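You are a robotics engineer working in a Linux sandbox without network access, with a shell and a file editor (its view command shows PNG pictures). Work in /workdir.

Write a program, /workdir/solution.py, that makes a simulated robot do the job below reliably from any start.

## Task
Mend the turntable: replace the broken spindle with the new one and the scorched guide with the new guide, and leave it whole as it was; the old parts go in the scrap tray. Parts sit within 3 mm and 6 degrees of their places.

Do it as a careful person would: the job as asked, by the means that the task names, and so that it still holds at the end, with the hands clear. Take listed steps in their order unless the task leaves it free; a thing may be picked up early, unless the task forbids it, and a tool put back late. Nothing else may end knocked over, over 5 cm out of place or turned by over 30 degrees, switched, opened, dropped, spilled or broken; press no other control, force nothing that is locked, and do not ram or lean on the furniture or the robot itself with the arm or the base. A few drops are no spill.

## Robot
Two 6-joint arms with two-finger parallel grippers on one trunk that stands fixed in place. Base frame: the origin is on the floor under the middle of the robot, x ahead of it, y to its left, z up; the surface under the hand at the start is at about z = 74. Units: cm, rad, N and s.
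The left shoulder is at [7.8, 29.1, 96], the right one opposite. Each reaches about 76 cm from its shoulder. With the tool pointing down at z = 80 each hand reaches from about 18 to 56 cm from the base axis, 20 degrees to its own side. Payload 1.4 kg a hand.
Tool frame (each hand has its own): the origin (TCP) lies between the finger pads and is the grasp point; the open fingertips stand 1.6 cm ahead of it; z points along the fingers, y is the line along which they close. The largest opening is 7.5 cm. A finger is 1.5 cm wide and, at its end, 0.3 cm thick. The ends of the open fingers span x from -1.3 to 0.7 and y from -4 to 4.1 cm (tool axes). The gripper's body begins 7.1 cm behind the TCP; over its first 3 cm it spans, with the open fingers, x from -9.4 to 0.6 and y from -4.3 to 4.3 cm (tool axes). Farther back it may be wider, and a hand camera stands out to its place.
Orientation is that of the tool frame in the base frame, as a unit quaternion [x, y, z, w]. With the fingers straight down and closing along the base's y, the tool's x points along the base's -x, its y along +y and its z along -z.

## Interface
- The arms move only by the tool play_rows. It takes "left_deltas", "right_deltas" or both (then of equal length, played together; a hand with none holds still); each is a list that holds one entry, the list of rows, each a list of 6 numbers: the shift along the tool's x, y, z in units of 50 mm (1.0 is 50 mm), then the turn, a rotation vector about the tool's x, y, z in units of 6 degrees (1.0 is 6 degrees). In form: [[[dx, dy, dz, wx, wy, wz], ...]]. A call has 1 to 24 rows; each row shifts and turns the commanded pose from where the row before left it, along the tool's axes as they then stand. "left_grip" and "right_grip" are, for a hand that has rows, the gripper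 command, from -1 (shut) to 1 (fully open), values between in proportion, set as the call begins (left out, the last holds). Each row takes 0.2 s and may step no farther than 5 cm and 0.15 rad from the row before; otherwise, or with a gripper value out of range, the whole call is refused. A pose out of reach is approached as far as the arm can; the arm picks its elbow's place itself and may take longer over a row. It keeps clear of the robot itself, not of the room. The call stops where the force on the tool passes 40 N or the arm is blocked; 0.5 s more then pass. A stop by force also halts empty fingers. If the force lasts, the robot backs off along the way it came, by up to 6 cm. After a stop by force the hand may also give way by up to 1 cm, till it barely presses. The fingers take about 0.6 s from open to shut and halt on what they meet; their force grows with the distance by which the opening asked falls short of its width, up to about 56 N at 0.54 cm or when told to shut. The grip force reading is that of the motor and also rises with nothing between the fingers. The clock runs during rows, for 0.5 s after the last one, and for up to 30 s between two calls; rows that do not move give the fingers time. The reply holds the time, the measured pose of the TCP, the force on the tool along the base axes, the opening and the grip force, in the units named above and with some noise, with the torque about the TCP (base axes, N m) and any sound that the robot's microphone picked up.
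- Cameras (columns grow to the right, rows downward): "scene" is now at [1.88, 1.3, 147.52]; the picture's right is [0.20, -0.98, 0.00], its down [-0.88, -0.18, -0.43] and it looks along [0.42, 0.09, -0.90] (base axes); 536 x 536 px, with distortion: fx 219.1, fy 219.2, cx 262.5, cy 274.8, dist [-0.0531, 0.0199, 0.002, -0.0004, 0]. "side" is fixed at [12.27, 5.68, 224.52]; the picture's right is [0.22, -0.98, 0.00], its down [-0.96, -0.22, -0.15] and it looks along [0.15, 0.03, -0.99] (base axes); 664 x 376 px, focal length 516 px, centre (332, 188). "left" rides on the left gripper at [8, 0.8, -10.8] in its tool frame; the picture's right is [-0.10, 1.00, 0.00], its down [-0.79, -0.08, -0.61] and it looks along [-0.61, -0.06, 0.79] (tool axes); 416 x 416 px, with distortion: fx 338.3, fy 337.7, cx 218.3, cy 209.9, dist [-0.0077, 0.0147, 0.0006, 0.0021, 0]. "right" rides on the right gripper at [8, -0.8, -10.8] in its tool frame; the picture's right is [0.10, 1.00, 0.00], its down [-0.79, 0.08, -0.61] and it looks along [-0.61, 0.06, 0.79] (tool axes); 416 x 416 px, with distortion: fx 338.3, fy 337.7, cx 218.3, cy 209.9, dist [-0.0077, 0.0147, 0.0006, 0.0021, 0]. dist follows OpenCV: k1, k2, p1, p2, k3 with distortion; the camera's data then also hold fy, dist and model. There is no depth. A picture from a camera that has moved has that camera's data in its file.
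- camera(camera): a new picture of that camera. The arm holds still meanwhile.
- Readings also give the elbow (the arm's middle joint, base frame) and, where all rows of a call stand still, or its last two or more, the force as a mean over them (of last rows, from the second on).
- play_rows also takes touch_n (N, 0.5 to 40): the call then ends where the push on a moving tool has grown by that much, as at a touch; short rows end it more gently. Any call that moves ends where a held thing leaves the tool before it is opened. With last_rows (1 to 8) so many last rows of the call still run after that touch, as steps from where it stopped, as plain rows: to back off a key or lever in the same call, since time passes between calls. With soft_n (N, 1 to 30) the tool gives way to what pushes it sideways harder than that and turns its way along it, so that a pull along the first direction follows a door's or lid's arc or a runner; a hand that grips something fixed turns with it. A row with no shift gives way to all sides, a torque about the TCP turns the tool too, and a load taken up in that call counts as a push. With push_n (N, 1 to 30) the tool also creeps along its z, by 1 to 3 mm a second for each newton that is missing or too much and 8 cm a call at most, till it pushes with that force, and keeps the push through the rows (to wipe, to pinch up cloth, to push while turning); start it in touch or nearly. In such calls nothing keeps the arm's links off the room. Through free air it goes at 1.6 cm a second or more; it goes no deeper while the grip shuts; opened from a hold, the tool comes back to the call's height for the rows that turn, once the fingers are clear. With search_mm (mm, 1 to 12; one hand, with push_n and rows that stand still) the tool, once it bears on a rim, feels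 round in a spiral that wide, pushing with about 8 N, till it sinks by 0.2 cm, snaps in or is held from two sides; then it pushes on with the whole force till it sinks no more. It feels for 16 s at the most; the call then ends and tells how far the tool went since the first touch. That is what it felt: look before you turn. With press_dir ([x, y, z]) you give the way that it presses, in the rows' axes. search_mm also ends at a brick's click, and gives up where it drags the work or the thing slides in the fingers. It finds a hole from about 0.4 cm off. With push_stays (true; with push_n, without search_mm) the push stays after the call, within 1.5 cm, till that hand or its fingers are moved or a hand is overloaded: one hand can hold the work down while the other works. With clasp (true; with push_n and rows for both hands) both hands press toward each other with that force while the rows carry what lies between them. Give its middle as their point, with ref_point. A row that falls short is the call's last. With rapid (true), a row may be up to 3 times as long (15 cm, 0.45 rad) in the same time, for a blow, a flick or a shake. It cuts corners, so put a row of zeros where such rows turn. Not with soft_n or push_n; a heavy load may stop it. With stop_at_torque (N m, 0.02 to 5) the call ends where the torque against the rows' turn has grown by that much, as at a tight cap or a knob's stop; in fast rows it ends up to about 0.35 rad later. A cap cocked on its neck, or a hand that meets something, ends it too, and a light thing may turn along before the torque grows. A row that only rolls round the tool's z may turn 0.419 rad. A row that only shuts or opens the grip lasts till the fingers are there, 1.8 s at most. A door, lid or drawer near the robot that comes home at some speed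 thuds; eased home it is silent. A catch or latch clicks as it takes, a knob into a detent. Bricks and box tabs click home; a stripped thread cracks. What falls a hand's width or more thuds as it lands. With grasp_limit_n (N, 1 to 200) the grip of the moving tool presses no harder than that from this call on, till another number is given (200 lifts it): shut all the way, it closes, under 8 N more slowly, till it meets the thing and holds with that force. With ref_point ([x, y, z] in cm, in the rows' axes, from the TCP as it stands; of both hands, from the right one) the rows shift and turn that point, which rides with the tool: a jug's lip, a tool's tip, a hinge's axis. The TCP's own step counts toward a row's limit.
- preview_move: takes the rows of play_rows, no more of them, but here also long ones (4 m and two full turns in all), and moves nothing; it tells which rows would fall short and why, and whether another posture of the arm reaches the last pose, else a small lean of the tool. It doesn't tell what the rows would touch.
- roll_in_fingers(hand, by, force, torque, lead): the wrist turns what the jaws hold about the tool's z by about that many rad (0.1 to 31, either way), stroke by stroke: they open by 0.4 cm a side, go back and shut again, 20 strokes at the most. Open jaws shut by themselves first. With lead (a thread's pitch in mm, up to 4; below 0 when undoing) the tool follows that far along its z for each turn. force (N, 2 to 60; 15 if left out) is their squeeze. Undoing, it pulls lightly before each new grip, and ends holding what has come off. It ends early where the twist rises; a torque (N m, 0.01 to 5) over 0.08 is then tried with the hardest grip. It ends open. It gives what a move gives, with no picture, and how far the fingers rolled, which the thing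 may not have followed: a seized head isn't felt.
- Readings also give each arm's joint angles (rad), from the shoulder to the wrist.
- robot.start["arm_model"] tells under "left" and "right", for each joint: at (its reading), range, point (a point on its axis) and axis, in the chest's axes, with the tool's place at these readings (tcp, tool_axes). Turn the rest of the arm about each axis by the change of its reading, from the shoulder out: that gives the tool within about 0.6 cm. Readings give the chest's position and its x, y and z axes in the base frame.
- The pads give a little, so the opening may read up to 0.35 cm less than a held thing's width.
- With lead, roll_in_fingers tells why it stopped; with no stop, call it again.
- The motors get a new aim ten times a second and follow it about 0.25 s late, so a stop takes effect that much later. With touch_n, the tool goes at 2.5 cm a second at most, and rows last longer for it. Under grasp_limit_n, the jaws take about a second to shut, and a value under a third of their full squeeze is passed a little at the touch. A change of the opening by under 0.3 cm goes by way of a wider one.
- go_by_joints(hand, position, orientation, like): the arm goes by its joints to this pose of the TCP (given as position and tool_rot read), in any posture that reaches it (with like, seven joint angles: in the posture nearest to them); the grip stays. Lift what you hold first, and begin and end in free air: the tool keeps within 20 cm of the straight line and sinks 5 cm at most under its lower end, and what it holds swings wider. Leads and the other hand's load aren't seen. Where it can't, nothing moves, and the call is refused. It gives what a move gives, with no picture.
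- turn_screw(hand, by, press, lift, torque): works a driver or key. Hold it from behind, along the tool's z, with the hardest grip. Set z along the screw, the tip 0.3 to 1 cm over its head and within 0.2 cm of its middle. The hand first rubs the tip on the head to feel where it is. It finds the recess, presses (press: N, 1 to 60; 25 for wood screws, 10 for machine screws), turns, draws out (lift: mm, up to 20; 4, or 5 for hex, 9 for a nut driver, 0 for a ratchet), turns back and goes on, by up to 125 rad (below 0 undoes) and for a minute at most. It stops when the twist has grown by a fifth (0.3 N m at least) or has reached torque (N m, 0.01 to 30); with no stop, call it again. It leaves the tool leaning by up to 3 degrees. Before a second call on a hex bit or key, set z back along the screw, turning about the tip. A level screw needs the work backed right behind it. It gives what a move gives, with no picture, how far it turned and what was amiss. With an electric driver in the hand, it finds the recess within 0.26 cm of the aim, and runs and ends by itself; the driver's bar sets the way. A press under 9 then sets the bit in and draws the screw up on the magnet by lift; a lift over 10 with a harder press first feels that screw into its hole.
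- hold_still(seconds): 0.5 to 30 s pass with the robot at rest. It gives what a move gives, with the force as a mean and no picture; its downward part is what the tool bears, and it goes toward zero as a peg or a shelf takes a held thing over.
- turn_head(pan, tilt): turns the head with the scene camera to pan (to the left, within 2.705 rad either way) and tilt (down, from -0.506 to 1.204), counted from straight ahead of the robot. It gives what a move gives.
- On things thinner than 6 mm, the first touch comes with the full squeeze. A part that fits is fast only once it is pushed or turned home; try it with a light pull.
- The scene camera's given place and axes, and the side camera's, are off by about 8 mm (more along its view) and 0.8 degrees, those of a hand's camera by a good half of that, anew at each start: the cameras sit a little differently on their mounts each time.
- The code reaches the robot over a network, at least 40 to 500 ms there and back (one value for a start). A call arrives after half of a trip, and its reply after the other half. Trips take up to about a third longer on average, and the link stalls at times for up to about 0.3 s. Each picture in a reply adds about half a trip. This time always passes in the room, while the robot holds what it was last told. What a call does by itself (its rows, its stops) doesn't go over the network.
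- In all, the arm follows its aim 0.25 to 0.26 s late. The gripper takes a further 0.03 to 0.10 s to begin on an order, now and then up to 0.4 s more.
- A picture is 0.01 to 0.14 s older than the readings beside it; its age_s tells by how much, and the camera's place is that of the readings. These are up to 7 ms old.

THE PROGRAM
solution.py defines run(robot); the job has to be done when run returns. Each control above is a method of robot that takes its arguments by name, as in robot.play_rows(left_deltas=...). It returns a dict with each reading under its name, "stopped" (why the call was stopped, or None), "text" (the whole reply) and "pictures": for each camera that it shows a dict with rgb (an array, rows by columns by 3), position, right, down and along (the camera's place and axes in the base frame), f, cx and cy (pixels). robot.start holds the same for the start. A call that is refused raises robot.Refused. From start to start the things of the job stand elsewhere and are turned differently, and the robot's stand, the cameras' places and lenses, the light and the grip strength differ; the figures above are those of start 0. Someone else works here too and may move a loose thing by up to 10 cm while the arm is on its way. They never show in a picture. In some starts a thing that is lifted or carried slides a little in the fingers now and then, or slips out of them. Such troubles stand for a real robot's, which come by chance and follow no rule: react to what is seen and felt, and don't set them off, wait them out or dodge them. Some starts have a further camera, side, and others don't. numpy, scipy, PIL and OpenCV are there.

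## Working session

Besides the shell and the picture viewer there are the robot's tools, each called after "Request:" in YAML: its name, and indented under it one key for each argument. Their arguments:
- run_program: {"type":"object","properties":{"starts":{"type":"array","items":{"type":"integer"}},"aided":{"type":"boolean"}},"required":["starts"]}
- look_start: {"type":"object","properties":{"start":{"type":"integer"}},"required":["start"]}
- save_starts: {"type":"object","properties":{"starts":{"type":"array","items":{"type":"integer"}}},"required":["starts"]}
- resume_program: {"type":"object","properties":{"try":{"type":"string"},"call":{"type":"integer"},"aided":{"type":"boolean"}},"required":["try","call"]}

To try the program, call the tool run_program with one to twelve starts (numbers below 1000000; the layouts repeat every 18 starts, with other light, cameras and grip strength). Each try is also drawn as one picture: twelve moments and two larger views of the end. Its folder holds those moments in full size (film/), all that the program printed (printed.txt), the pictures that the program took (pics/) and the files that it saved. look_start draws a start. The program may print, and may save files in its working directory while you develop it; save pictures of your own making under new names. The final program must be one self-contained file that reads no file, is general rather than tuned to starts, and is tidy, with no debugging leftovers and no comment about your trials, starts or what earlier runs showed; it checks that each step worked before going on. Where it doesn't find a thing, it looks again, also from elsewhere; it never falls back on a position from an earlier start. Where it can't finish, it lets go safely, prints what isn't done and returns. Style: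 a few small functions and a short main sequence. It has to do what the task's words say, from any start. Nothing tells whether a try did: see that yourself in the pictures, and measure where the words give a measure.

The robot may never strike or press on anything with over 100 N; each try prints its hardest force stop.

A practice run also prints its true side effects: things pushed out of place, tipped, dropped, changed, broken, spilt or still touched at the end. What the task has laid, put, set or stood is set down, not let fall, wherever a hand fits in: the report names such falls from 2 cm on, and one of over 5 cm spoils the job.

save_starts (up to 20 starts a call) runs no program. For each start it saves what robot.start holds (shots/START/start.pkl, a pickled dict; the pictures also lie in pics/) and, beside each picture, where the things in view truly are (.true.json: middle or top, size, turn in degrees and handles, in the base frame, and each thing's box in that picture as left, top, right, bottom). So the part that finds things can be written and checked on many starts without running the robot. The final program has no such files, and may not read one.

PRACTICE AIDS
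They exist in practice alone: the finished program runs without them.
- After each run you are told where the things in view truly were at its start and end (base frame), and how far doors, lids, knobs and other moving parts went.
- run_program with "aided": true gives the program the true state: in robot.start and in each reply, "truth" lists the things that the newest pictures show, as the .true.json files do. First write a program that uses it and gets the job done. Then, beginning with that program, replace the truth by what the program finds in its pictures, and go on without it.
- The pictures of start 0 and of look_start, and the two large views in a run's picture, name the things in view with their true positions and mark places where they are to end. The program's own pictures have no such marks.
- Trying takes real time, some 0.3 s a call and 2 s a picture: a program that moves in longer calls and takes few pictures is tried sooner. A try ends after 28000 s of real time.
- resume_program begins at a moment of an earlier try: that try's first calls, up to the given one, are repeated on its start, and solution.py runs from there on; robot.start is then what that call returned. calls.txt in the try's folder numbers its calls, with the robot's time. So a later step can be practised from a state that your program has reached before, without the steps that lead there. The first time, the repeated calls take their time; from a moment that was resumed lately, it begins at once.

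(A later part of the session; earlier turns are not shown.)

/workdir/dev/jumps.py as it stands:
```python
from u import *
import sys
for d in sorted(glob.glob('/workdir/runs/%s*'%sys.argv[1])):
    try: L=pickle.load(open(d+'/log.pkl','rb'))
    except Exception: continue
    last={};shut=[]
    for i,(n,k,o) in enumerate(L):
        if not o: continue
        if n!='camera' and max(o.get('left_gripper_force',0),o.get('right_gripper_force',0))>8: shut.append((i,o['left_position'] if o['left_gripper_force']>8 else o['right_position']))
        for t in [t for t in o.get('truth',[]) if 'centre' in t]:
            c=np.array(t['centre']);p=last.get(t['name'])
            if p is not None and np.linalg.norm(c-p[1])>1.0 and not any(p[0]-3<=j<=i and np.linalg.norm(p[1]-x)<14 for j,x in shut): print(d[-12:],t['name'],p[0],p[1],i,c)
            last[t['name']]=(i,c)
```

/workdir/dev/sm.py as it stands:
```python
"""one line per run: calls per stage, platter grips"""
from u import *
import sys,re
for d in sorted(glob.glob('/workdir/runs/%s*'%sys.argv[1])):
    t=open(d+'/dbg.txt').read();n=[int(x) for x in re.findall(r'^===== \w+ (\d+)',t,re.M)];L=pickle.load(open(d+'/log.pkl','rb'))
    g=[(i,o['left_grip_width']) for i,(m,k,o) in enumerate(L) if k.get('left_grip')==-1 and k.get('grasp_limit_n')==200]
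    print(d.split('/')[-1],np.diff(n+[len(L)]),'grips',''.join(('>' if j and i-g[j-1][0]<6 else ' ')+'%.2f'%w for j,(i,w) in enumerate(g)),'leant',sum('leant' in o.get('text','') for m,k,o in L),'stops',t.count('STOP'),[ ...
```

Request:
run_program:
  starts: [1,9,11,12,13,15,16]
  aided: true

```text
start 1: the program ran to its end; ended at 639 s after 363 calls; force stops 0; side effects: none; picture: runs/042_start1/film.png
truly, at the start (base frame, cm): new guide middle [35.4, 44.6, 74.7], turned -94.0 degrees; glass platter middle [38.0, 13.0, 81.1], turned -90.0 degrees; new spindle middle [25.9, -21.1, 75.4], turned -16.0 degrees; scorched guide middle [38.0, 13.0, 79.2], turned -40.0 degrees; scrap top [44.5, -19.0, 74.4], turned -90.0 degrees; drilled block middle [26.5, -12.0, 74.8], turned -90.0 degrees; first new guide wheel middle [34.8, 36.7, 74.7], turned to -0.0 degrees (shut 0.0, open 360.0); scrap tray middle [44.5, -19.0, 75.5], turned -90.0 degrees; second new guide wheel middle [42.6, 48.1, 74.7], turned to -0.0 degrees (shut 0.0, open 360.0)
truly, at the end (base frame, cm): new guide middle [37.9, 12.9, 79.2], turned -40.0 degrees; glass platter middle [37.9, 13.1, 81.1], turned -89.0 degrees; new spindle middle [38.0, 12.8, 79.0], turned -90.0 degrees; broken spindle middle [44.9, -19.0, 75.8], turned -89.0 degrees; scorched guide middle [45.0, -19.2, 75.1], turned -45.0 degrees; scrap top [44.5, -19.0, 74.4], turned -90.0 degrees; third scorched guide wheel middle [37.2, -21.2, 75.1], turned to -6.4 degrees (shut 0.0, open 360.0); first scorched guide wheel middle [50.6, -24.8, 75.1], turned to 5.3 degrees (shut 0.0, open 360.0); scrap tray middle [44.5, -19.0, 75.5], turned -90.0 degrees; drilled block middle [26.5, -12.0,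 74.8], turned -90.0 degrees
truly, parts that move: first new guide wheel turns from 0 (shut) to 360 (open) degrees: -0 at the start, -0.6 to 2.4 on the way, 2.4 at the end; second new guide wheel turns from 0 (shut) to 360 (open) degrees: -0 at the start, -0.7 to -0 on the way, -0.5 at the end; third new guide wheel turns from 0 (shut) to 360 (open) degrees: -0 at the start, -0 to 0.8 on the way, 0.8 at the end; third scorched guide wheel turns from 0 (shut) to 360 (open) degrees: -5.7 at the start, -6.6 to -5.7 on the way, -6.4 at the end; second scorched guide wheel turns from 0 (shut) to 360 (open) degrees: 2 at the start, 0.7 to 2 on the way, 0.7 at the end; first scorched guide wheel turns from 0 (shut) to 360 (open) degrees: 1.5 at the start, 1 to 5.6 on the way, 5.3 at the end

start 9: the program ran to its end; ended at 632 s after 352 calls; force stops 1, the hardest at 40 N; side effects: none; picture: runs/042_start9/film.png
truly, at the start (base frame, cm): new guide middle [44.1, 22.2, 74.7], turned -64.0 degrees; glass platter middle [43.0, -7.0, 81.1], turned -90.0 degrees; new spindle middle [31.1, -40.5, 75.4], turned -85.0 degrees; scrap top [49.5, -39.0, 74.4], turned -90.0 degrees; drilled block middle [31.5, -32.0, 74.8], turned -90.0 degrees; third new guide wheel middle [36.1, 22.7, 74.7], turned to -0.0 degrees (shut 0.0, open 360.0); scrap tray middle [49.5, -39.0, 75.5], turned -90.0 degrees; second new guide wheel middle [48.6, 28.8, 74.7], turned to -0.0 degrees (shut 0.0, open 360.0)
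truly, at the end (base frame, cm): new guide middle [42.7, -6.9, 79.2], turned -40.0 degrees; glass platter middle [42.7, -7.1, 81.1], turned -89.0 degrees; new spindle middle [43.0, -7.2, 79.0], turned -90.0 degrees; broken spindle middle [50.3, -39.4, 75.8], turned -92.0 degrees; scorched guide middle [50.1, -38.7, 75.1], turned -45.0 degrees; scrap top [49.5, -39.0, 74.4], turned -90.0 degrees; third scorched guide wheel middle [42.4, -40.8, 75.1], turned to 3.3 degrees (shut 0.0, open 360.0); drilled block middle [31.5, -32.0, 74.8], turned -90.0 degrees; scrap tray middle [49.5, -39.0, 75.5], turned -90.0 degrees; second scorched guide wheel middle [52.2, -31.0, 75.1], turned to -7.6 degrees (shut 0.0, open 360.0); first scorched guide wheel middle [55.7, -44.4, 75.1], turned to 0.5 degrees (shut 0.0, open 360.0)
truly, parts that move: third new guide wheel turns from 0 (shut) to 360 (open) degrees: -0 at the start, -2.4 to -0 on the way, -2.4 at the end; second new guide wheel turns from 0 (shut) to 360 (open) degrees: -0 at the start, -1.3 to 1 on the way, -1.1 at the end; first new guide wheel turns from 0 (shut) to 360 (open) degrees: -0 at the start, -0 to 1.6 on the way, 1.6 at the end; third scorched guide wheel turns from 0 (shut) to 360 (open) degrees: 0.7 at the start, 0.7 to 3.3 on the way, 3.3 at the end; second scorched guide wheel turns from 0 (shut) to 360 (open) degrees: -6.6 at the start, -8 to -6.6 on the way, -7.6 at the end; first scorched guide wheel turns from 0 (shut) to 360 (open) degrees: 0.5 at the start, 0.5 to 0.5 on the way, 0.5 at the end
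glass platter: it is not to be seen in the fingers; trying again

start 11: the program ran to its end; ended at 515 s after 291 calls; force stops 0; side effects: none; picture: runs/042_start11/film.png
truly, at the start (base frame, cm): new guide middle [34.9, 40.6, 74.7], turned -69.0 degrees; glass platter middle [43.0, 8.0, 81.1], turned -90.0 degrees; new spindle middle [30.0, -24.4, 75.4], turned 149.0 degrees; scrap top [49.5, -24.0, 74.4], turned -90.0 degrees; drilled block middle [33.0, -22.6, 74.8], turned -101.0 degrees; first new guide wheel middle [37.8, 33.2, 74.7], turned to 0.0 degrees (shut 0.0, open 360.0); scrap tray middle [49.5, -24.0, 75.5], turned -90.0 degrees
truly, at the end (base frame, cm): new guide middle [42.9, 8.0, 79.2], turned -40.0 degrees; glass platter middle [42.9, 8.0, 81.1], turned -89.0 degrees; new spindle middle [43.0, 7.8, 79.0], turned -89.0 degrees; broken spindle middle [50.3, -24.0, 75.8], turned -90.0 degrees; scorched guide middle [49.8, -23.9, 75.1], turned -45.0 degrees; scrap top [49.5, -24.0, 74.4], turned -90.0 degrees; third scorched guide wheel middle [42.0, -26.0, 75.1], turned to 0.8 degrees (shut 0.0, open 360.0); drilled block middle [33.0, -22.6, 74.8], turned -101.0 degrees; scrap tray middle [49.5, -24.0, 75.5], turned -90.0 degrees; first scorched guide wheel middle [55.4, -29.5, 75.1], turned to 5.9 degrees (shut 0.0, open 360.0); second scorched guide wheel middle [51.8, -16.2, 75.1], turned to -14.5 degrees (shut 0.0, open 360.0)
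truly, parts that move: first new guide wheel turns from 0 (shut) to 360 (open) degrees: 0 at the start, -1.3 to 1.2 on the way, 1.2 at the end; third new guide wheel turns from 0 (shut) to 360 (open) degrees: -0 at the start, -0 to 1.3 on the way, 1.3 at the end; second new guide wheel turns from 0 (shut) to 360 (open) degrees: -0 at the start, -0.9 to -0 on the way, -0.9 at the end; third scorched guide wheel turns from 0 (shut) to 360 (open) degrees: 2.3 at the start, 0.6 to 2.3 on the way, 0.8 at the end; first scorched guide wheel turns from 0 (shut) to 360 (open) degrees: 6 at the start, 5.9 to 8.4 on the way, 5.9 at the end; second scorched guide wheel turns from 0 (shut) to 360 (open) degrees: -10.5 at the start, -14.5 to -10.5 on the way, -14.5 at the end

start 12: the program ran to its end; ended at 765 s after 407 calls; force stops 0; side effects: none; picture: runs/042_start12/film.png
truly, at the start (base frame, cm): new guide middle [41.6, 25.2, 74.7], turned -82.0 degrees; glass platter middle [48.0, -7.0, 81.1], turned -90.0 degrees; new spindle middle [29.2, -25.8, 75.4], turned -58.0 degrees; scrap top [54.5, -39.0, 74.4], turned -90.0 degrees; drilled block middle [36.5, -32.0, 74.8], turned -90.0 degrees; third new guide wheel middle [34.2, 28.2, 74.7], turned to -0.0 degrees (shut 0.0, open 360.0); scrap tray middle [54.5, -39.0, 75.5], turned -90.0 degrees; second new guide wheel middle [47.9, 30.2, 74.7], turned to -0.0 degrees (shut 0.0, open 360.0)
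truly, at the end (base frame, cm): new guide middle [48.0, -7.0, 79.2], turned -38.0 degrees; glass platter middle [48.1, -7.0, 81.1], turned -89.0 degrees; new spindle middle [48.0, -7.2, 79.0], turned -90.0 degrees; broken spindle middle [55.2, -39.4, 75.8], turned -92.0 degrees; scorched guide middle [54.8, -38.9, 75.1], turned -46.0 degrees; scrap top [54.5, -39.0, 74.4], turned -90.0 degrees; drilled block middle [36.5, -32.0, 74.8], turned -90.0 degrees; third scorched guide wheel middle [47.0, -40.8, 75.1], turned to -65.7 degrees (shut 0.0, open 360.0); scrap tray middle [54.5, -39.0, 75.5], turned -90.0 degrees; second scorched guide wheel middle [57.0, -31.2, 75.1], turned to -5.7 degrees (shut 0.0, open 360.0); first scorched guide wheel middle [60.3, -44.7, 75.1], turned to -6.7 degrees (shut 0.0, open 360.0)
truly, parts that move: third new guide wheel turns from 0 (shut) to 360 (open) degrees: -0 at the start, -1.5 to -0 on the way, -1.5 at the end; second new guide wheel turns from 0 (shut) to 360 (open) degrees: -0 at the start, -414.8 to -0 on the way, -413.4 at the end; first new guide wheel turns from 0 (shut) to 360 (open) degrees: 0 at the start, 0 to 2.8 on the way, 2.8 at the end; third scorched guide wheel turns from 0 (shut) to 360 (open) degrees: -67.3 at the start, -67.3 to -65.7 on the way, -65.7 at the end; second scorched guide wheel turns from 0 (shut) to 360 (open) degrees: -7.1 at the start, -9.3 to -5.7 on the way, -5.7 at the end; first scorched guide wheel turns from 0 (shut) to 360 (open) degrees: -6.7 at the start, -6.7 to -6.7 on the way, -6.7 at the end

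start 13: the program ran to its end; ended at 576 s after 332 calls; force stops 0; side effects: none; picture: runs/042_start13/film.png
truly, at the start (base frame, cm): new guide middle [42.5, 39.4, 74.7], turned -57.0 degrees; glass platter middle [43.0, 8.0, 81.1], turned -90.0 degrees; new spindle middle [26.0, -16.7, 75.4], turned 6.0 degrees; scorched guide middle [43.0, 8.0, 79.2], turned -40.0 degrees; scrap top [49.5, -24.0, 74.4], turned -90.0 degrees; drilled block middle [31.5, -17.0, 74.8], turned -90.0 degrees; third new guide wheel middle [34.5, 39.0, 74.7], turned to -0.0 degrees (shut 0.0, open 360.0); first new guide wheel middle [46.9, 32.8, 74.7], turned to 0.0 degrees (shut 0.0, open 360.0); scrap tray middle [49.5, -24.0, 75.5], turned -90.0 degrees
truly, at the end (base frame, cm): new guide middle [43.0, 8.1, 79.2], turned -40.0 degrees; glass platter middle [42.9, 8.0, 81.1], turned -89.0 degrees; new spindle middle [43.0, 7.8, 79.0], turned -89.0 degrees; broken spindle middle [50.3, -24.1, 75.8], turned -91.0 degrees; scorched guide middle [49.8, -24.0, 75.1], turned -45.0 degrees; scrap top [49.5, -24.0, 74.4], turned -90.0 degrees; third scorched guide wheel middle [42.1, -26.0, 75.1], turned to -3.3 degrees (shut 0.0, open 360.0); drilled block middle [31.5, -17.0, 74.8], turned -90.0 degrees; scrap tray middle [49.5, -24.0, 75.5], turned -90.0 degrees; first scorched guide wheel middle [55.5, -29.6, 75.1], turned to 5.6 degrees (shut 0.0, open 360.0)
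truly, parts that move: third new guide wheel turns from 0 (shut) to 360 (open) degrees: -0 at the start, -0 to 0.9 on the way, 0.9 at the end; first new guide wheel turns from 0 (shut) to 360 (open) degrees: 0 at the start, -0.7 to 1 on the way, 1 at the end; second new guide wheel turns from 0 (shut) to 360 (open) degrees: -0 at the start, -1 to -0 on the way, -0.7 at the end; third scorched guide wheel turns from 0 (shut) to 360 (open) degrees: -2.9 at the start, -3.6 to -2.9 on the way, -3.3 at the end; second scorched guide wheel turns from 0 (shut) to 360 (open) degrees: -8.3 at the start, -17.5 to -8.3 on the way, -17.5 at the end; first scorched guide wheel turns from 0 (shut) to 360 (open) degrees: 4.1 at the start, 4.1 to 5.8 on the way, 5.6 at the end

start 15: the program ran to its end; ended at 813 s after 437 calls; force stops 0; side effects: none; picture: runs/042_start15/film.png
truly, at the start (base frame, cm): new guide middle [50.5, 33.9, 74.7], turned -65.0 degrees; glass platter middle [48.0, 3.0, 81.1], turned -90.0 degrees; new spindle middle [36.1, -31.6, 75.4], turned 5.0 degrees; scrap top [54.5, -29.0, 74.4], turned -90.0 degrees; drilled block middle [36.5, -22.0, 74.8], turned -90.0 degrees; third new guide wheel middle [42.6, 34.6, 74.7], turned to -0.0 degrees (shut 0.0, open 360.0); second new guide wheel middle [55.2, 40.4, 74.7], turned to -0.0 degrees (shut 0.0, open 360.0); scrap tray middle [54.5, -29.0, 75.5], turned -90.0 degrees
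truly, at the end (base frame, cm): new guide middle [48.0, 2.9, 79.2], turned -40.0 degrees; glass platter middle [48.0, 3.1, 81.1], turned -88.0 degrees; new spindle middle [48.0, 2.8, 79.0], turned -91.0 degrees; broken spindle middle [55.4, -29.6, 75.8], turned -92.0 degrees; scorched guide middle [54.9, -28.9, 75.1], turned -45.0 degrees; scrap top [54.5, -29.0, 74.4], turned -90.0 degrees; third scorched guide wheel middle [47.2, -30.9, 75.1], turned to 8.3 degrees (shut 0.0, open 360.0); drilled block middle [36.5, -22.0, 74.8], turned -90.0 degrees; scrap tray middle [54.5, -29.0, 75.5], turned -90.0 degrees; first scorched guide wheel middle [60.6, -34.5, 75.1], turned to -3.6 degrees (shut 0.0, open 360.0)
truly, parts that move: third new guide wheel turns from 0 (shut) to 360 (open) degrees: -0 at the start, -2.2 to -0 on the way, -2.2 at the end; second new guide wheel turns from 0 (shut) to 360 (open) degrees: -0 at the start, -0 to 2.7 on the way, 2.5 at the end; first new guide wheel turns from 0 (shut) to 360 (open) degrees: -0 at the start, -0 to 2.5 on the way, 2.4 at the end; third scorched guide wheel turns from 0 (shut) to 360 (open) degrees: 6.4 at the start, 6.4 to 8.3 on the way, 8.3 at the end; first scorched guide wheel turns from 0 (shut) to 360 (open) degrees: -3.4 at the start, -3.6 to -3.4 on the way, -3.6 at the end; second scorched guide wheel turns from 0 (shut) to 360 (open) degrees: -7.5 at the start, -11.9 to -6.3 on the way, -11.4 at the end

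start 16: the program ran to its end; ended at 685 s after 354 calls; force stops 0; side effects: none; picture: runs/042_start16/film.png
truly, at the start (base frame, cm): new guide middle [31.8, 44.0, 74.7], turned -80.0 degrees; glass platter middle [38.0, 13.0, 81.1], turned -90.0 degrees; new spindle middle [25.3, -18.6, 75.4], turned 167.0 degrees; scrap top [44.5, -19.0, 74.4], turned -90.0 degrees; drilled block middle [28.1, -14.9, 74.8], turned -100.0 degrees; first new guide wheel middle [33.3, 36.1, 74.7], turned to 0.0 degrees (shut 0.0, open 360.0); scrap tray middle [44.5, -19.0, 75.5], turned -90.0 degrees; leaflet middle [68.6, 10.3, 87.3], turned -93.0 degrees
truly, at the end (base frame, cm): new guide middle [37.9, 13.0, 79.2], turned -160.0 degrees; glass platter middle [38.1, 12.9, 81.1], turned 31.0 degrees; new spindle middle [38.0, 12.8, 79.0], turned -90.0 degrees; broken spindle middle [44.9, -19.1, 75.8], turned -90.0 degrees; scorched guide middle [44.9, -18.9, 75.1], turned -44.0 degrees; scrap top [44.5, -19.0, 74.4], turned -90.0 degrees; third scorched guide wheel middle [37.3, -21.1, 75.1], turned to -35.2 degrees (shut 0.0, open 360.0); first scorched guide wheel middle [50.7, -24.4, 75.1], turned to -0.3 degrees (shut 0.0, open 360.0); scrap tray middle [44.5, -19.0, 75.5], turned -90.0 degrees; drilled block middle [28.1, -14.9, 74.8], turned -100.0 degrees; second scorched guide wheel middle [46.8, -11.1, 75.1], turned to -64.2 degrees (shut 0.0, open 360.0)
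truly, parts that move: first new guide wheel turns from 0 (shut) to 360 (open) degrees: 0 at the start, -0.6 to 0 on the way, -0.6 at the end; second new guide wheel turns from 0 (shut) to 360 (open) degrees: -0 at the start, -5.9 to 0.9 on the way, -5.9 at the end; third new guide wheel turns from 0 (shut) to 360 (open) degrees: -0 at the start, -6.5 to -0 on the way, -6.5 at the end; third scorched guide wheel turns from 0 (shut) to 360 (open) degrees: -38 at the start, -38 to -35.2 on the way, -35.2 at the end; first scorched guide wheel turns from 0 (shut) to 360 (open) degrees: 14.3 at the start, -4.4 to 14.3 on the way, -0.3 at the end; second scorched guide wheel turns from 0 (shut) to 360 (open) degrees: -9.5 at the start, -64.2 to -9.5 on the way, -64.2 at the end
new guide: the hand is blocked; trying again
```

```bash
cd /workdir/dev; python sm.py 042; python jumps.py 042 | grep -v wheel
```

```text
042_start1 [ 42  29   3 112  79  87  10   2] grips  0.48 0.42>0.48 0.51 leant 0 stops 0 ['pop', 'snap', 'pop', 'snap']
042_start11 [40 32  3 72 84 49 10  2] grips  0.94>0.48 0.54 leant 0 stops 0 ['pop', 'snap']
042_start12 [ 39  46   3 182  75  51  10   2] grips  0.41>0.43>0.46>1.06>0.41 0.53 leant 0 stops 0 ['pop', 'snap', 'pop', 'snap', 'pop', 'snap']
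042_start13 [ 41  31   3 120  79  47  10   2] grips  0.46>0.49 0.57 leant 0 stops 0 ['pop', 'snap', 'pop', 'snap']
042_start15 [ 40  34   3 189  83  77  10   2] grips  1.22>0.40 0.92>0.46 0.54 leant 0 stops 0 ['pop', 'snap', 'pop', 'snap', 'pop', 'snap']
042_start16 [ 43  50   3  71 100  76  10   2] grips  0.43>0.40>0.45>0.78>0.45 0.57 0.46>0.48 leant 0 stops 0 ['pop', 'snap']
042_start9 [ 40  30   3  67  90 111  10   2] grips  0.48 0.62 0.40>0.46>0.51 0.55 leant 0 stops 0 ['pop', 'snap']
/042_start12 new guide 76 [41.6 25.2 74.7] 77 [39.4 27.8 74.7]
/042_start16 glass platter 213 [31.5 66.4 75.2] 214 [36.5 63.5 75.2]
s/042_start9 glass platter 186 [39.7 47.5 75.2] 187 [36.7 42.6 75.2]
s/042_start9 glass platter 244 [37.3 42.9 75.2] 245 [38.2 41.8 75.2]
```

```bash
cd /workdir; wc -l src/*; cat src/k_main.py
```

```text
   10 src/0_head.py
   83 src/a_geometry.py
  221 src/b_fit.py
   98 src/c_shapes.py
   54 src/d_kinematics.py
  108 src/e_belief.py
  194 src/f_arm.py
  139 src/g_bench.py
  226 src/h_things.py
  142 src/i_find.py
  253 src/j_handle.py
  152 src/k_main.py
 1680 total


# ---------------------------------------------------------------- the job

LEEWAYS = (0.15, 0.15, 0.18, 0.2, 0.22, 0.24, 0.26, 0.26, 0.26, 0.26)


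class Job(Finder):
    """The steps of the repair; each is repeated until the pictures show it done."""

    def bring(self, part, arrived, goals, arms, fitting=False):
        """Takes the part to one of the goals, by way of the bare table if no grasp suits both ends."""
        for leeway in LEEWAYS:
            self.require(part)
            if arrived(leeway):
                return
            poses = goals()
            plan = make_plan(self, part, poses, arms)
            transfer = Transfer(self, part, plan or self.plan_regrasp(part, poses, arms))
            try:
                transfer.fit() if plan and fitting else transfer.lay()
            except Retry as trouble:
                print(f"{part.name}: {trouble}; trying again")
                part.failed += (transfer.origin @ transfer.grasp.tool,)
            finally:
                transfer.let_go()
        raise GiveUp(f"the {part.name} does not get to its place")

    def stopovers(self, part, goals, arms):
        """Lists of poses on the bare table that bring the part nearer to its goals, the most useful first."""
        def leading(poses, targets):
            good = np.array([any(ways_to_hold(self, part, pose, targets, arms)) for pose in poses])
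            safe = good & np.roll(good, 1) & np.roll(good, -1)
            return list(compress(poses, safe if safe.any() else good))

        wish = apply(self.base.pose, [-12, 34 * arms[0].outward, -5])
        place = self.free_place(arms[0], part, wish, wish)
        stands = spins(shift(place) @ part.rests[0], 0, 360, 15)
        yield leading(stands, goals)
        if tilt(part.pose) > rad(20):
            turned = spins(shift(place - part.point) @ up(part.height(part.pose)) @ part.pose, 0, 360, 15)
            yield leading(turned, goals)
            yield stands
            yield leading(turned, stands)
            yield spins(shift(place) @ part.on_edge, 0, 360, 15)

    def plan_regrasp(self, part, goals, arms):
        for poses in self.stopovers(part, goals, arms):
            plan = make_plan(self, part, poses, arms)
            if plan:
                return plan
        raise GiveUp(f"no hand can take the {part.name}")

    def seated(self, part, leeway, distance=0.45):
        offsets = (inv(self.base.pose @ seat) @ part.pose for seat in part.seats)
        return any(norm(offset[:2, 3]) < leeway and near(offset, np.eye(4), distance, 4) for offset in offsets)

    def install(self, part, arms, arrived=None):
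        def goals():
            return [self.base.pose @ seat for seat in part.seats]

        self.bring(part, arrived or partial(self.seated, part), goals, arms, fitting=True)

    def scrap(self, part):
        def arrived(_):
            self.require(self.tray)
            return (np.abs(apply(inv(self.tray.pose) @ part.pose, part.balls[:, :3])) < [11.3, 12.3, 3]).all()

        def goals():
            return spins(self.tray.pose @ up(-2.6) @ part.rests[0], 0, 360, 15)

        self.bring(part, arrived, goals, [self.right, self.left])

    def set_platter_aside(self):
        platter, guide = self.platter, self.new_guide

        def arrived(_):
            return platter.point[2] < TABLE_Z + 3 and norm(platter.point - guide.point) > platter.radius + 6

        def goals():
            place = self.free_place(self.left, platter, apply(self.base.pose, [0, 48, -5]), [38, 45])
            return spins(shift(place) @ platter.rests[0], 0, 360, 10)

        self.bring(platter, arrived, goals, [self.left])

    def find_old_guide(self):
        """The new guide is to be turned as the old one is."""
        base, guide = self.base, self.old_guide
        if not any(self.see_hub(picture) and self.spot(picture, guide, base.point, 1.0, guide.rests, base.point[2] - 0.4)
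                   for picture in self.views(self.right, base.point, 30)):
            self.require(guide)
        self.new_guide.seats = spins(GUIDE_SEAT @ turn("z", yaw(inv(base.pose) @ guide.pose)), 0, 360, 120)

    def replace_spindle(self):
        self.scrap(self.old_spindle)
        self.install(self.new_spindle, [self.right, self.left])

    def replace_guide(self):
        self.scrap(self.old_guide)
        self.put_guide_in()

    def put_guide_in(self):
        self.find(self.new_guide, patience=1)
        self.set_platter_aside()
        self.new_guide.loosen(spread(0.4, 2))
        self.install(self.new_guide, [self.left, self.right])

    def guide_has_stayed(self):
        """Seen through the glass, the guide seems to lie higher than it does."""
        self.new_guide.loosen(spread([0.4, 0.4, 0.03], [0.1, 0.1, 4]))
        return self.find(self.new_guide, patience=1) and self.seated(self.new_guide, 0.24, 0.9)

    def put_platter_back(self):
        """The platter may push the guide aside; then both are put in anew."""
        def arrived(leeway):
            on_base = self.platter.point[2] > self.base.point[2]
            return self.seated(self.platter, leeway + 0.02) or on_base and not self.guide_has_stayed()

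        for _ in range(4):
            self.install(self.platter, [self.left, self.right], arrived)
            if self.guide_has_stayed() and self.seated(self.platter, 0.3):
                return
            self.put_guide_in()
        raise GiveUp("the platter keeps pushing the guide aside")

    def check_scrap(self):
        self.scrap(self.old_spindle)
        self.scrap(self.old_guide)

    def clear_hands(self):
        for arm in (self.left, self.right, self.left):
            self.park(arm)


def run(robot):
    job = Job(robot)
    to_do = {"find the things": job.survey,
             "take the platter off": job.set_platter_aside,
             "see how the old guide lies": job.find_old_guide,
             "replace the spindle": job.replace_spindle,
             "replace the guide": job.replace_guide,
             "put the platter back": job.put_platter_back,
             "check the scrap tray": job.check_scrap}
    try:
        for name, step in list(to_do.items()):
            step()
            del to_do[name]
        print("The turntable is mended.")
    except GiveUp as reason:
        print(f"Stopped, as {reason}. Not done: {', '.join(to_do)}.")
    finally:
        job.clear_hands()
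```

```bash
cd /workdir; cat src/j_handle.py
```

```text
# ---------------------------------------------------------------- picking and placing

LEAST_ROOM = 0.12
SLIDES = (([0.05, 0.03, 0.05], [0.3, 0.6, 0.15]), ([0.3, 0.1, 0.3], [3, 6, 1]), ([0.6, 0.2, 0.6], [8, 18, 5]))
Plan = namedtuple("Plan", "arm grasp goal")


class Retry(Exception):
    """A step did not work and is to be begun again."""


def need(condition, trouble):
    if not condition:
        raise Retry(trouble)


def in_fingers(tool, cm, degrees):
    """Doubt about a part's pose, given along and about the axes of the tool that holds it."""
    slopes = adjoint(tool @ shift(PAD))
    return slopes @ spread(cm, degrees) @ slopes.T


def hand_fits(bench, arm, part, pose, grasp):
    """Whether the open hand has room at a part with this pose; toward the fingertips it needs less."""
    tool = pose @ grasp.tool
    hand = bench.arm_balls(arm, tool, hand_balls(grasp.opening))
    hand[:, 3] += np.minimum(0.1 * norm(hand[:, :3] - tool[:3, 3], axis=1), 1.3) - 0.35
    blocks_view = "holder" not in part.watchers and arm.outward * (tool[1, 3] - bench.base.point[1]) < -3
    return not blocks_view and bench.gap(arm, hand, [part, bench.other(arm)]) > 0


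def carrying_way(bench, part, plan):
    """Balls for the arm and its load at each pose of a free way from the part to its goal; empty if none."""
    hand = np.r_[hand_balls(plan.grasp.widths[1]), placed(inv(plan.grasp.tool), part.balls)]
    start, end = (up(part.lift) @ pose @ plan.grasp.tool for pose in (part.pose, plan.goal))
    way = bench.route(plan.arm, start, end, hand, [part, bench.other(plan.arm)])
    stations = [up(-part.lift) @ start, *way, up(-part.lift) @ end, up(3) @ end] if way else []
    return [bench.arm_balls(plan.arm, pose, hand) for pose in plan.arm.path(stations, 5.0)]


def watching_posts(bench, part, plan):
    """Poses from which the other hand's camera sees the part over the base, clear of the way that it comes."""
    helper, point, distance = bench.other(plan.arm), bench.base.point + UP, part.distance + 4
    way = np.concatenate(carrying_way(bench, part, plan))
    holder = bench.arm_balls(plan.arm, plan.goal @ plan.grasp.tool, hand_balls(0))
    for view in chain([helper.pose] * bool(faces(helper, point, distance)), bench.viewpoints(helper, point, distance, 62)):
        eye = apply(view, helper.mount[:3, 3])
        edges = apply(plan.goal, part.rim(apply(inv(plan.goal), eye)))
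        if (in_sight(eye, edges, holder) > 55 and in_sight(eye, point[None], holder)
                and clearance(bench.arm_balls(helper, view), way) > 4):
            yield view


def ways_to_hold(bench, part, pose, goals, arms):
    """Arms and grasps that suit both the pose and a goal: first those that leave the joints room and have not failed."""
    options = []
    turns = [norm(to_twist(inv(pose) @ goal)[3:]) for goal in goals]
    for (rank, arm), grasp in product(enumerate(arms), part.grasps):
        room = min(arm.room(pose @ grasp.tool), 0.5)
        if room > LEAST_ROOM and hand_fits(bench, arm, part, pose, grasp):
            cost = grasp.cost + 0.2 * rank + 0.15 * sum(near(pose @ grasp.tool, tool, 5, 30) for tool in part.failed)
            for goal, angle in zip(goals, turns):
                least = min(room, arm.room(goal @ grasp.tool))
                if least > LEAST_ROOM:
                    options.append((cost + 0.02 * angle - least, Plan(arm, grasp, goal)))
    plans = (plan for _, plan in sorted(options, key=lambda option: option[0]))
    return (plan for plan in plans if hand_fits(bench, plan.arm, part, plan.goal, plan.grasp))


def make_plan(bench, part, goals, arms):
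    plans = islice(ways_to_hold(bench, part, part.pose, goals, arms), 30)
    return next((plan for plan in plans if carrying_way(bench, part, plan)), None)


class Transfer:
    """One hand takes one part from where it lies to a goal."""

    def __init__(self, bench, part, plan):
        self.bench, self.part, self.plan = bench, part, plan
        self.origin, self.droop, self.begun = part.pose, 0.0, False
        self.arm, self.grasp, self.goal = plan
        self.helper, self.free_trim = bench.other(self.arm), self.arm.trim
        self.watchers = [self.arm if role == "holder" else self.helper for role in part.watchers]

    def holds(self):
        return self.part.holder is self.arm and self.grasp.widths[0] < self.arm.opening < self.grasp.widths[1]

    def check(self):
        """Makes sure that the part is still held, and follows how it hangs."""
        need(self.holds(), "it is not between the fingers")
        part, tool, before = self.part, self.grasp.tool, self.droop
        self.droop = -np.sign(tool[:2, 1] @ tool[:2, 3]) * part.droop(self.arm.opening)
        part.anchor = shift(PAD) @ turn("x", self.droop - before) @ shift(-PAD) @ part.anchor

    def post_helper(self):
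        bench, helper = self.bench, self.helper
        posts = islice(watching_posts(bench, self.part, self.plan), 6 if helper in self.watchers else 0)
        if any(near(helper.pose, post, 0.01, 0.1) or bench.travel(helper, post) for post in posts):
            bench.see_hub(bench.look(helper))
        else:
            bench.park(helper)

    def reach(self):
        """Brings the open fingers round the part, looking on the way whether it is still there."""
        bench, arm, part, tool = self.bench, self.arm, self.part, self.grasp.tool
        arm.grip(self.grasp.opening)
        need(bench.travel(arm, part.pose @ tool @ up(-4.5)), "there is no way to it")
        for back in (1.8, 0):
            need(arm not in self.watchers or bench.see(bench.look(arm), part), "it has been moved")
            self.begun = True
            arm.settle(part.pose @ tool @ up(-back), 0.2, tries=3, step=0.6)
        need(near(arm.pose, part.pose @ tool, 0.6, 3), "the hand is blocked")

    def shut(self):
        """Shuts the fingers; their opening tells if they have gone too deep or not deep enough, and they try anew."""
        arm, part, (least, most) = self.arm, self.part, self.part.snug
        arm.grip(0, part.force)
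        for _ in range(4):
            if self.grasp.widths[0] < arm.opening < least:
                part.anchor = up(-0.22) @ part.anchor
            elif arm.opening > min(self.grasp.widths[1], most):
                part.anchor, least = up(0.35 if arm.opening > 1 else 0.18) @ part.anchor, 0
            else:
                return
            arm.grip(self.grasp.opening)
            arm.settle(part.pose @ self.grasp.tool, 0.1, tries=2, step=0.6)
            arm.grip(0, part.force)

    def pick(self):
        arm, part, tool = self.arm, self.part, self.grasp.tool
        self.reach()
        self.origin, self.free_trim = part.pose, arm.trim
        self.shut()
        start, opening = arm.pose, arm.opening
        caught = from_twist(to_twist(inv(start) @ part.pose @ tool) * [1, 0, 1, 0, 1, 0])
        part.put(start @ caught @ inv(tool), in_fingers(tool, [0.3, 0.1, 0.25], [3, 3, 1.3 if part.weight else 3]), arm)
        self.check()
        arm.load = (apply(part.local, -1.5 * UP), part.weight)
        for height in (0.6 * part.lift,) * bool(part.weight) + tuple(part.lift + np.arange(3)):
            self.move(up(height) @ self.origin, step=0.4)
            need(not part.weight or arm.opening < opening + 0.09, "it sags in the fingers")
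            if height >= part.lift and part.point[2] > self.origin[2, 3] + part.lift - 1:
                return
        raise Retry("it does not come loose")

    def watch(self, picture):
        """Sees how the part sits in the fingers, allowing for a slide if it is not where it was."""
        before = self.bench.belief.covariance.copy()
        for cm, degrees in SLIDES:
            self.part.loosen(in_fingers(inv(self.part.local), cm, degrees))
            if self.bench.see(picture, self.part):
                return True
        self.bench.belief.covariance = before
        return False

    def glance(self):
        if self.arm in self.watchers:
            self.watch(self.bench.look(self.arm))

    def move(self, pose, **options):
        self.arm.move(pose @ inv(self.part.local), **options)
        self.check()

    def carry(self, pose):
        arrived = self.bench.travel(self.arm, pose @ inv(self.part.local), 1.5 if self.part.weight else 2.0)
        self.check()
        need(arrived, "its way is blocked")

    def steer(self, goal):
        """Holds the part where the shoulder can swing it down onto the goal while the other joints stick."""
        arm, part, goal = self.arm, self.part, goal @ self.part.foot
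        for _ in range(8):
            foot = part.pose @ part.foot
            hover, landing = arm.swung(goal, goal[2, 3] + part.hover), arm.swung(foot, goal[2, 3])
            if near(landing, goal, 0.07, 1.5) and near(foot, hover, 0.35, 3):
                return
            pose = (arm.nudged(foot, hover[:3, 3]) if near(landing, goal, 0.6, 1.4) else hover) @ inv(part.foot)
            need(arm.room(pose @ inv(part.local)) > 0.02, "it sits askew in the fingers")
            self.move(pose, step=0.5)

    def align(self, seat):
        """Steers the part over its seat on the base by pictures that show both."""
        bench, seen = self.bench, 0
        for looker in islice(cycle(self.watchers[::-1]), 6):
            picture = bench.look(looker)
            bench.see_hub(picture)
            if self.watch(picture):
                seen += 1
                self.steer(up(self.part.entry) @ bench.base.pose @ seat)
            if seen == 3:
                break
        need(seen, "it is not to be seen in the fingers")

    def lower(self, goal):
        self.move(self.arm.swung(self.part.pose, goal[2, 3] - 0.2), step=0.25, press=1.0)

    def set_down(self, goal):
        self.carry(up(self.part.lift) @ goal)
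        self.glance()
        self.move(self.arm.swung(goal, goal[2, 3] + 1.2), step=0.5)
        self.lower(goal)

    def insert(self, seat):
        """Tells whether the part has gone home; if not, it is lifted off again."""
        arm, part = self.arm, self.part
        self.align(seat)
        home = self.bench.base.pose @ seat
        self.lower(up(part.entry) @ home)
        if part.entry and part.point[2] < home[2, 3] + part.entry:
            self.move(arm.nudged(part.pose @ part.foot, (home @ part.foot)[:3, 3]) @ inv(part.foot),
                      step=0.25, press=part.press)
        if near(part.pose, home, 0.5 if part.entry else 0.7, 8):
            return True
        self.move(arm.nudged(part.pose, np.r_[part.point[:2], home[2, 3] + part.entry + part.hover]), step=0.25)
        return False

    def release(self):
        """Lets the support take the part over, opens the fingers and draws them away."""
        arm, part, pose = self.arm, self.part, self.arm.pose
        if part.holder:
            part.come_to_rest()
        if arm.load[1]:
            arm.load, arm.trim = NO_LOAD, self.free_trim
            arm.move(pose, press=0)
        arm.grip(self.grasp.opening)
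        arm.move(pose @ up(-2.5), up(3) @ pose @ up(-3.5), step=0.6)
        self.begun = False

    def let_go(self):
        """Puts a part that is still held back where it was taken from, and frees the hand."""
        if self.holds():
            with suppress(Retry):
                self.set_down(self.origin)
        if self.begun:
            self.release()

    def lay(self):
        self.bench.park(self.helper)
        self.pick()
        self.glance()
        self.set_down(self.goal)
        self.release()

    def fit(self):
        seat = min(self.part.seats, key=lambda seat: norm(to_twist(inv(self.goal) @ self.bench.base.pose @ seat)))
        self.post_helper()
        self.pick()
        self.glance()
        self.carry(up(self.part.lift) @ self.goal)
        need(any(self.insert(seat) for _ in range(6)), "it does not go home")
        self.release()
```

```bash
cd /workdir/dev; python ev.py 042_start9 | tail -70
```

```text
===== survey 0
26 r new spindle OK 0.86/80 [ 29.18 -40.87 76.75] 31.8 0.1 TRUE [31.1, -40.5, 75.4] -85.0 0
40 l new guide OK 0.98/161 [43.63 21.25 74.66] 53.8 0.2 TRUE [44.1, 22.2, 74.7] -64.0 0
===== set_platter_aside 40
44 r glass platter OK 1.00/79 rel [0.13 0.05 3.3 ] -2.0 0.3 TRUE [43.0, -7.0, 81.1] -90.0 0
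   #53l z86. w2.38  #59l z84.7 w0.48  #67l z81.9 w2.38  
70 l glass platter OK 0.98/99 [39.88 46.98 76.2 ] 20.2 0.2 TRUE [39.7, 47.5, 75.2] -67.0 0
===== find_old_guide 70
73 r scorched guide OK 0.81/135 rel [-0.08 -0.03 0.46] 78.1 0.5 TRUE [42.9, -7.0, 79.2] -40.0 0
===== replace_spindle 73
76 r broken spindle OK 0.86/60 rel [0.07 0.02 1.45] -91.7 0.1 TRUE [43.3, -7.2, 79.0] -90.0 0
   #81r z85.4 w5.61  #89r z84.1 w3.96 pop 
91 r broken spindle OK 0.85/39 rel [-0.03 -0.07 4.22] -91.9 2.7 TRUE [43.2, -7.3, 81.7] -92.0 1
95 r broken spindle OK 0.87/41 [ 47.97 -40.42 80.09] -92.5 0.4 TRUE [50.1, -39.3, 78.5] -93.0 4
   #99r z84.1 w5.57  
101 r broken spindle OK 0.73/52 [ 48.42 -40.49 77.23] -93.1 2.2 TRUE [50.3, -39.4, 75.8] -92.0 0
   #118r z80.4 w3.94  
120 r new spindle OK 0.93/64 [ 29.07 -41.17 79.78] -85.5 5.1 TRUE [30.8, -40.5, 78.3] -83.0 6
124 r new spindle OK 0.67/46 rel [-0.09 0.04 4.44] -91.7 0.7 TRUE [42.9, -7.2, 81.9] -90.0 1
129 r new spindle OK 0.77/53 rel [0.15 0.19 3.4 ] -91.8 0.6 TRUE [43.1, -7.0, 80.8] -90.0 1
   #138r z87.3 w5.61  
140 r new spindle OK 0.87/91 rel [0.06 0.06 1.51] -91.6 0.5 TRUE [43.0, -7.2, 79.0] -90.0 0
===== replace_guide 140
   #147r z85.3 w1.91  #157r z84.1 w0.29  
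159 r scorched guide OK 0.96/43 rel [-0.23 -0.1 2.88] 78.2 0.1 TRUE [42.7, -7.2, 81.7] -40.0 1
163 r scorched guide NO 0.30/14 [ 47.71 -40.41 78.03] 73.0 0.1 TRUE [49.5, -39.0, 77.8] -46.0 1
163 r scorched guide OK 0.98/44 [ 47.66 -40.42 78.02] 72.6 0.5 TRUE [49.5, -39.0, 77.8] -46.0 1
   #167r z83.2 w1.87  
170 r scorched guide NO 0.45/70 [ 48.16 -40.25 75.09] 73.0 0.3 TRUE [50.1, -38.7, 75.1] -45.0 0
170 r scorched guide OK 0.94/154 [ 48.34 -40.08 75.46] 73.1 0.6 TRUE [50.1, -38.7, 75.1] -45.0 0
   #187l z80.5 w1.87  #196l z79.2 w0.29  
198 l new guide OK 1.00/40 [43.47 21.35 77.44] 54.7 0.6 TRUE [44.0, 22.2, 77.5] -64.0 0
202 r new guide OK 0.84/106 rel [ 0.04 -0.28 3.15] 77.5 0.4 TRUE [43.1, -7.3, 82.0] -41.0 0
212 l new guide OK 0.98/40 rel [ 0.32 -0.06 1.26] 77.9 0.4 TRUE [43.3, -7.1, 80.2] -40.0 0
221 r new guide OK 0.95/127 rel [ 0.15 -0.24 1.3 ] 77.7 0.8 TRUE [43.1, -7.3, 80.2] -40.0 0
   #227l z87.3 w1.89  
230 r new guide OK 0.99/155 rel [-0.05 0.03 0.29] 77.8 0.6 TRUE [42.9, -7.0, 79.2] -40.0 0
===== put_platter_back 230
233 l glass platter NO 0.04/5 [40.07 46.76 76.23] 21.2 0.3 TRUE [36.7, 42.6, 75.2] -67.0 0
233 l glass platter OK 1.00/86 [36.98 41.84 76.27] -0.0 0.8 TRUE [36.7, 42.6, 75.2] -67.0 0
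   #238l z80. w2.40  #245l z78.7 w0.59  
250 r glass platter NO 0.17/8 [44.57 -9.81 90.37] -1.3 8.4 TRUE [38.2, 41.8, 75.2] -64.0 0
>> glass platter: it is not to be seen in the fingers; trying again
   #267l z82.9 w2.42  
271 l glass platter OK 1.00/111 [38.14 41.41 76.47] 23.8 1.0 TRUE [38.2, 41.8, 75.2] -64.0 0
   #286l z76. w2.35  #288l z79.1 w0.48  
293 r glass platter OK 0.92/61 rel [-0.08 -0.08 7.85] -1.1 0.9 TRUE [42.8, -7.2, 85.6] -88.0 0
300 r glass platter OK 1.00/74 rel [ 0.25 -0.15 4.22] -1.8 1.4 TRUE [43.2, -7.3, 82.0] -89.0 2
   #306l z88.2 w2.44  
309 r glass platter OK 0.99/70 rel [-0.17 -0.14 3.34] -2.1 1.1 TRUE [42.7, -7.2, 81.1] -89.0 0
311 r new guide OK 0.70/98 rel [-0.05 -0.02 0.48] 77.4 0.4 TRUE [42.8, -7.0, 79.2] -40.0 0
   #322l z84.6 w0.55  
326 r glass platter OK 0.93/63 rel [ 0.04 -0.22 7.75] -1.6 1.6 TRUE [43.0, -7.3, 85.5] -89.0 1
329 r glass platter OK 1.00/75 rel [ 0.31 -0.11 4.53] -1.8 1.7 TRUE [43.3, -7.2, 82.2] -89.0 3
332 r glass platter OK 0.96/71 rel [ 0.24 -0.09 4.37] -1.9 1.4 TRUE [43.2, -7.2, 82.0] -89.0 3
   #336l z88.1 w2.42  
339 r glass platter OK 1.00/72 rel [-0.2 0. 3.44] -2.0 1.1 TRUE [42.7, -7.1, 81.1] -89.0 0
341 r new guide OK 0.72/103 rel [-0.11 0.07 0.63] 77.7 0.3 TRUE [42.7, -6.9, 79.2] -40.0 0
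===== check_scrap 341
349 r scorched guide NO 0.06/9 [ 48.5 -39.92 75.4 ] 73.4 0.7 TRUE [50.1, -38.7, 75.1] -45.0 0
349 r scorched guide OK 0.87/138 [ 48.46 -39.91 75.4 ] 73.4 0.8 TRUE [50.1, -38.7, 75.1] -45.0 0
===== clear_hands 351
```

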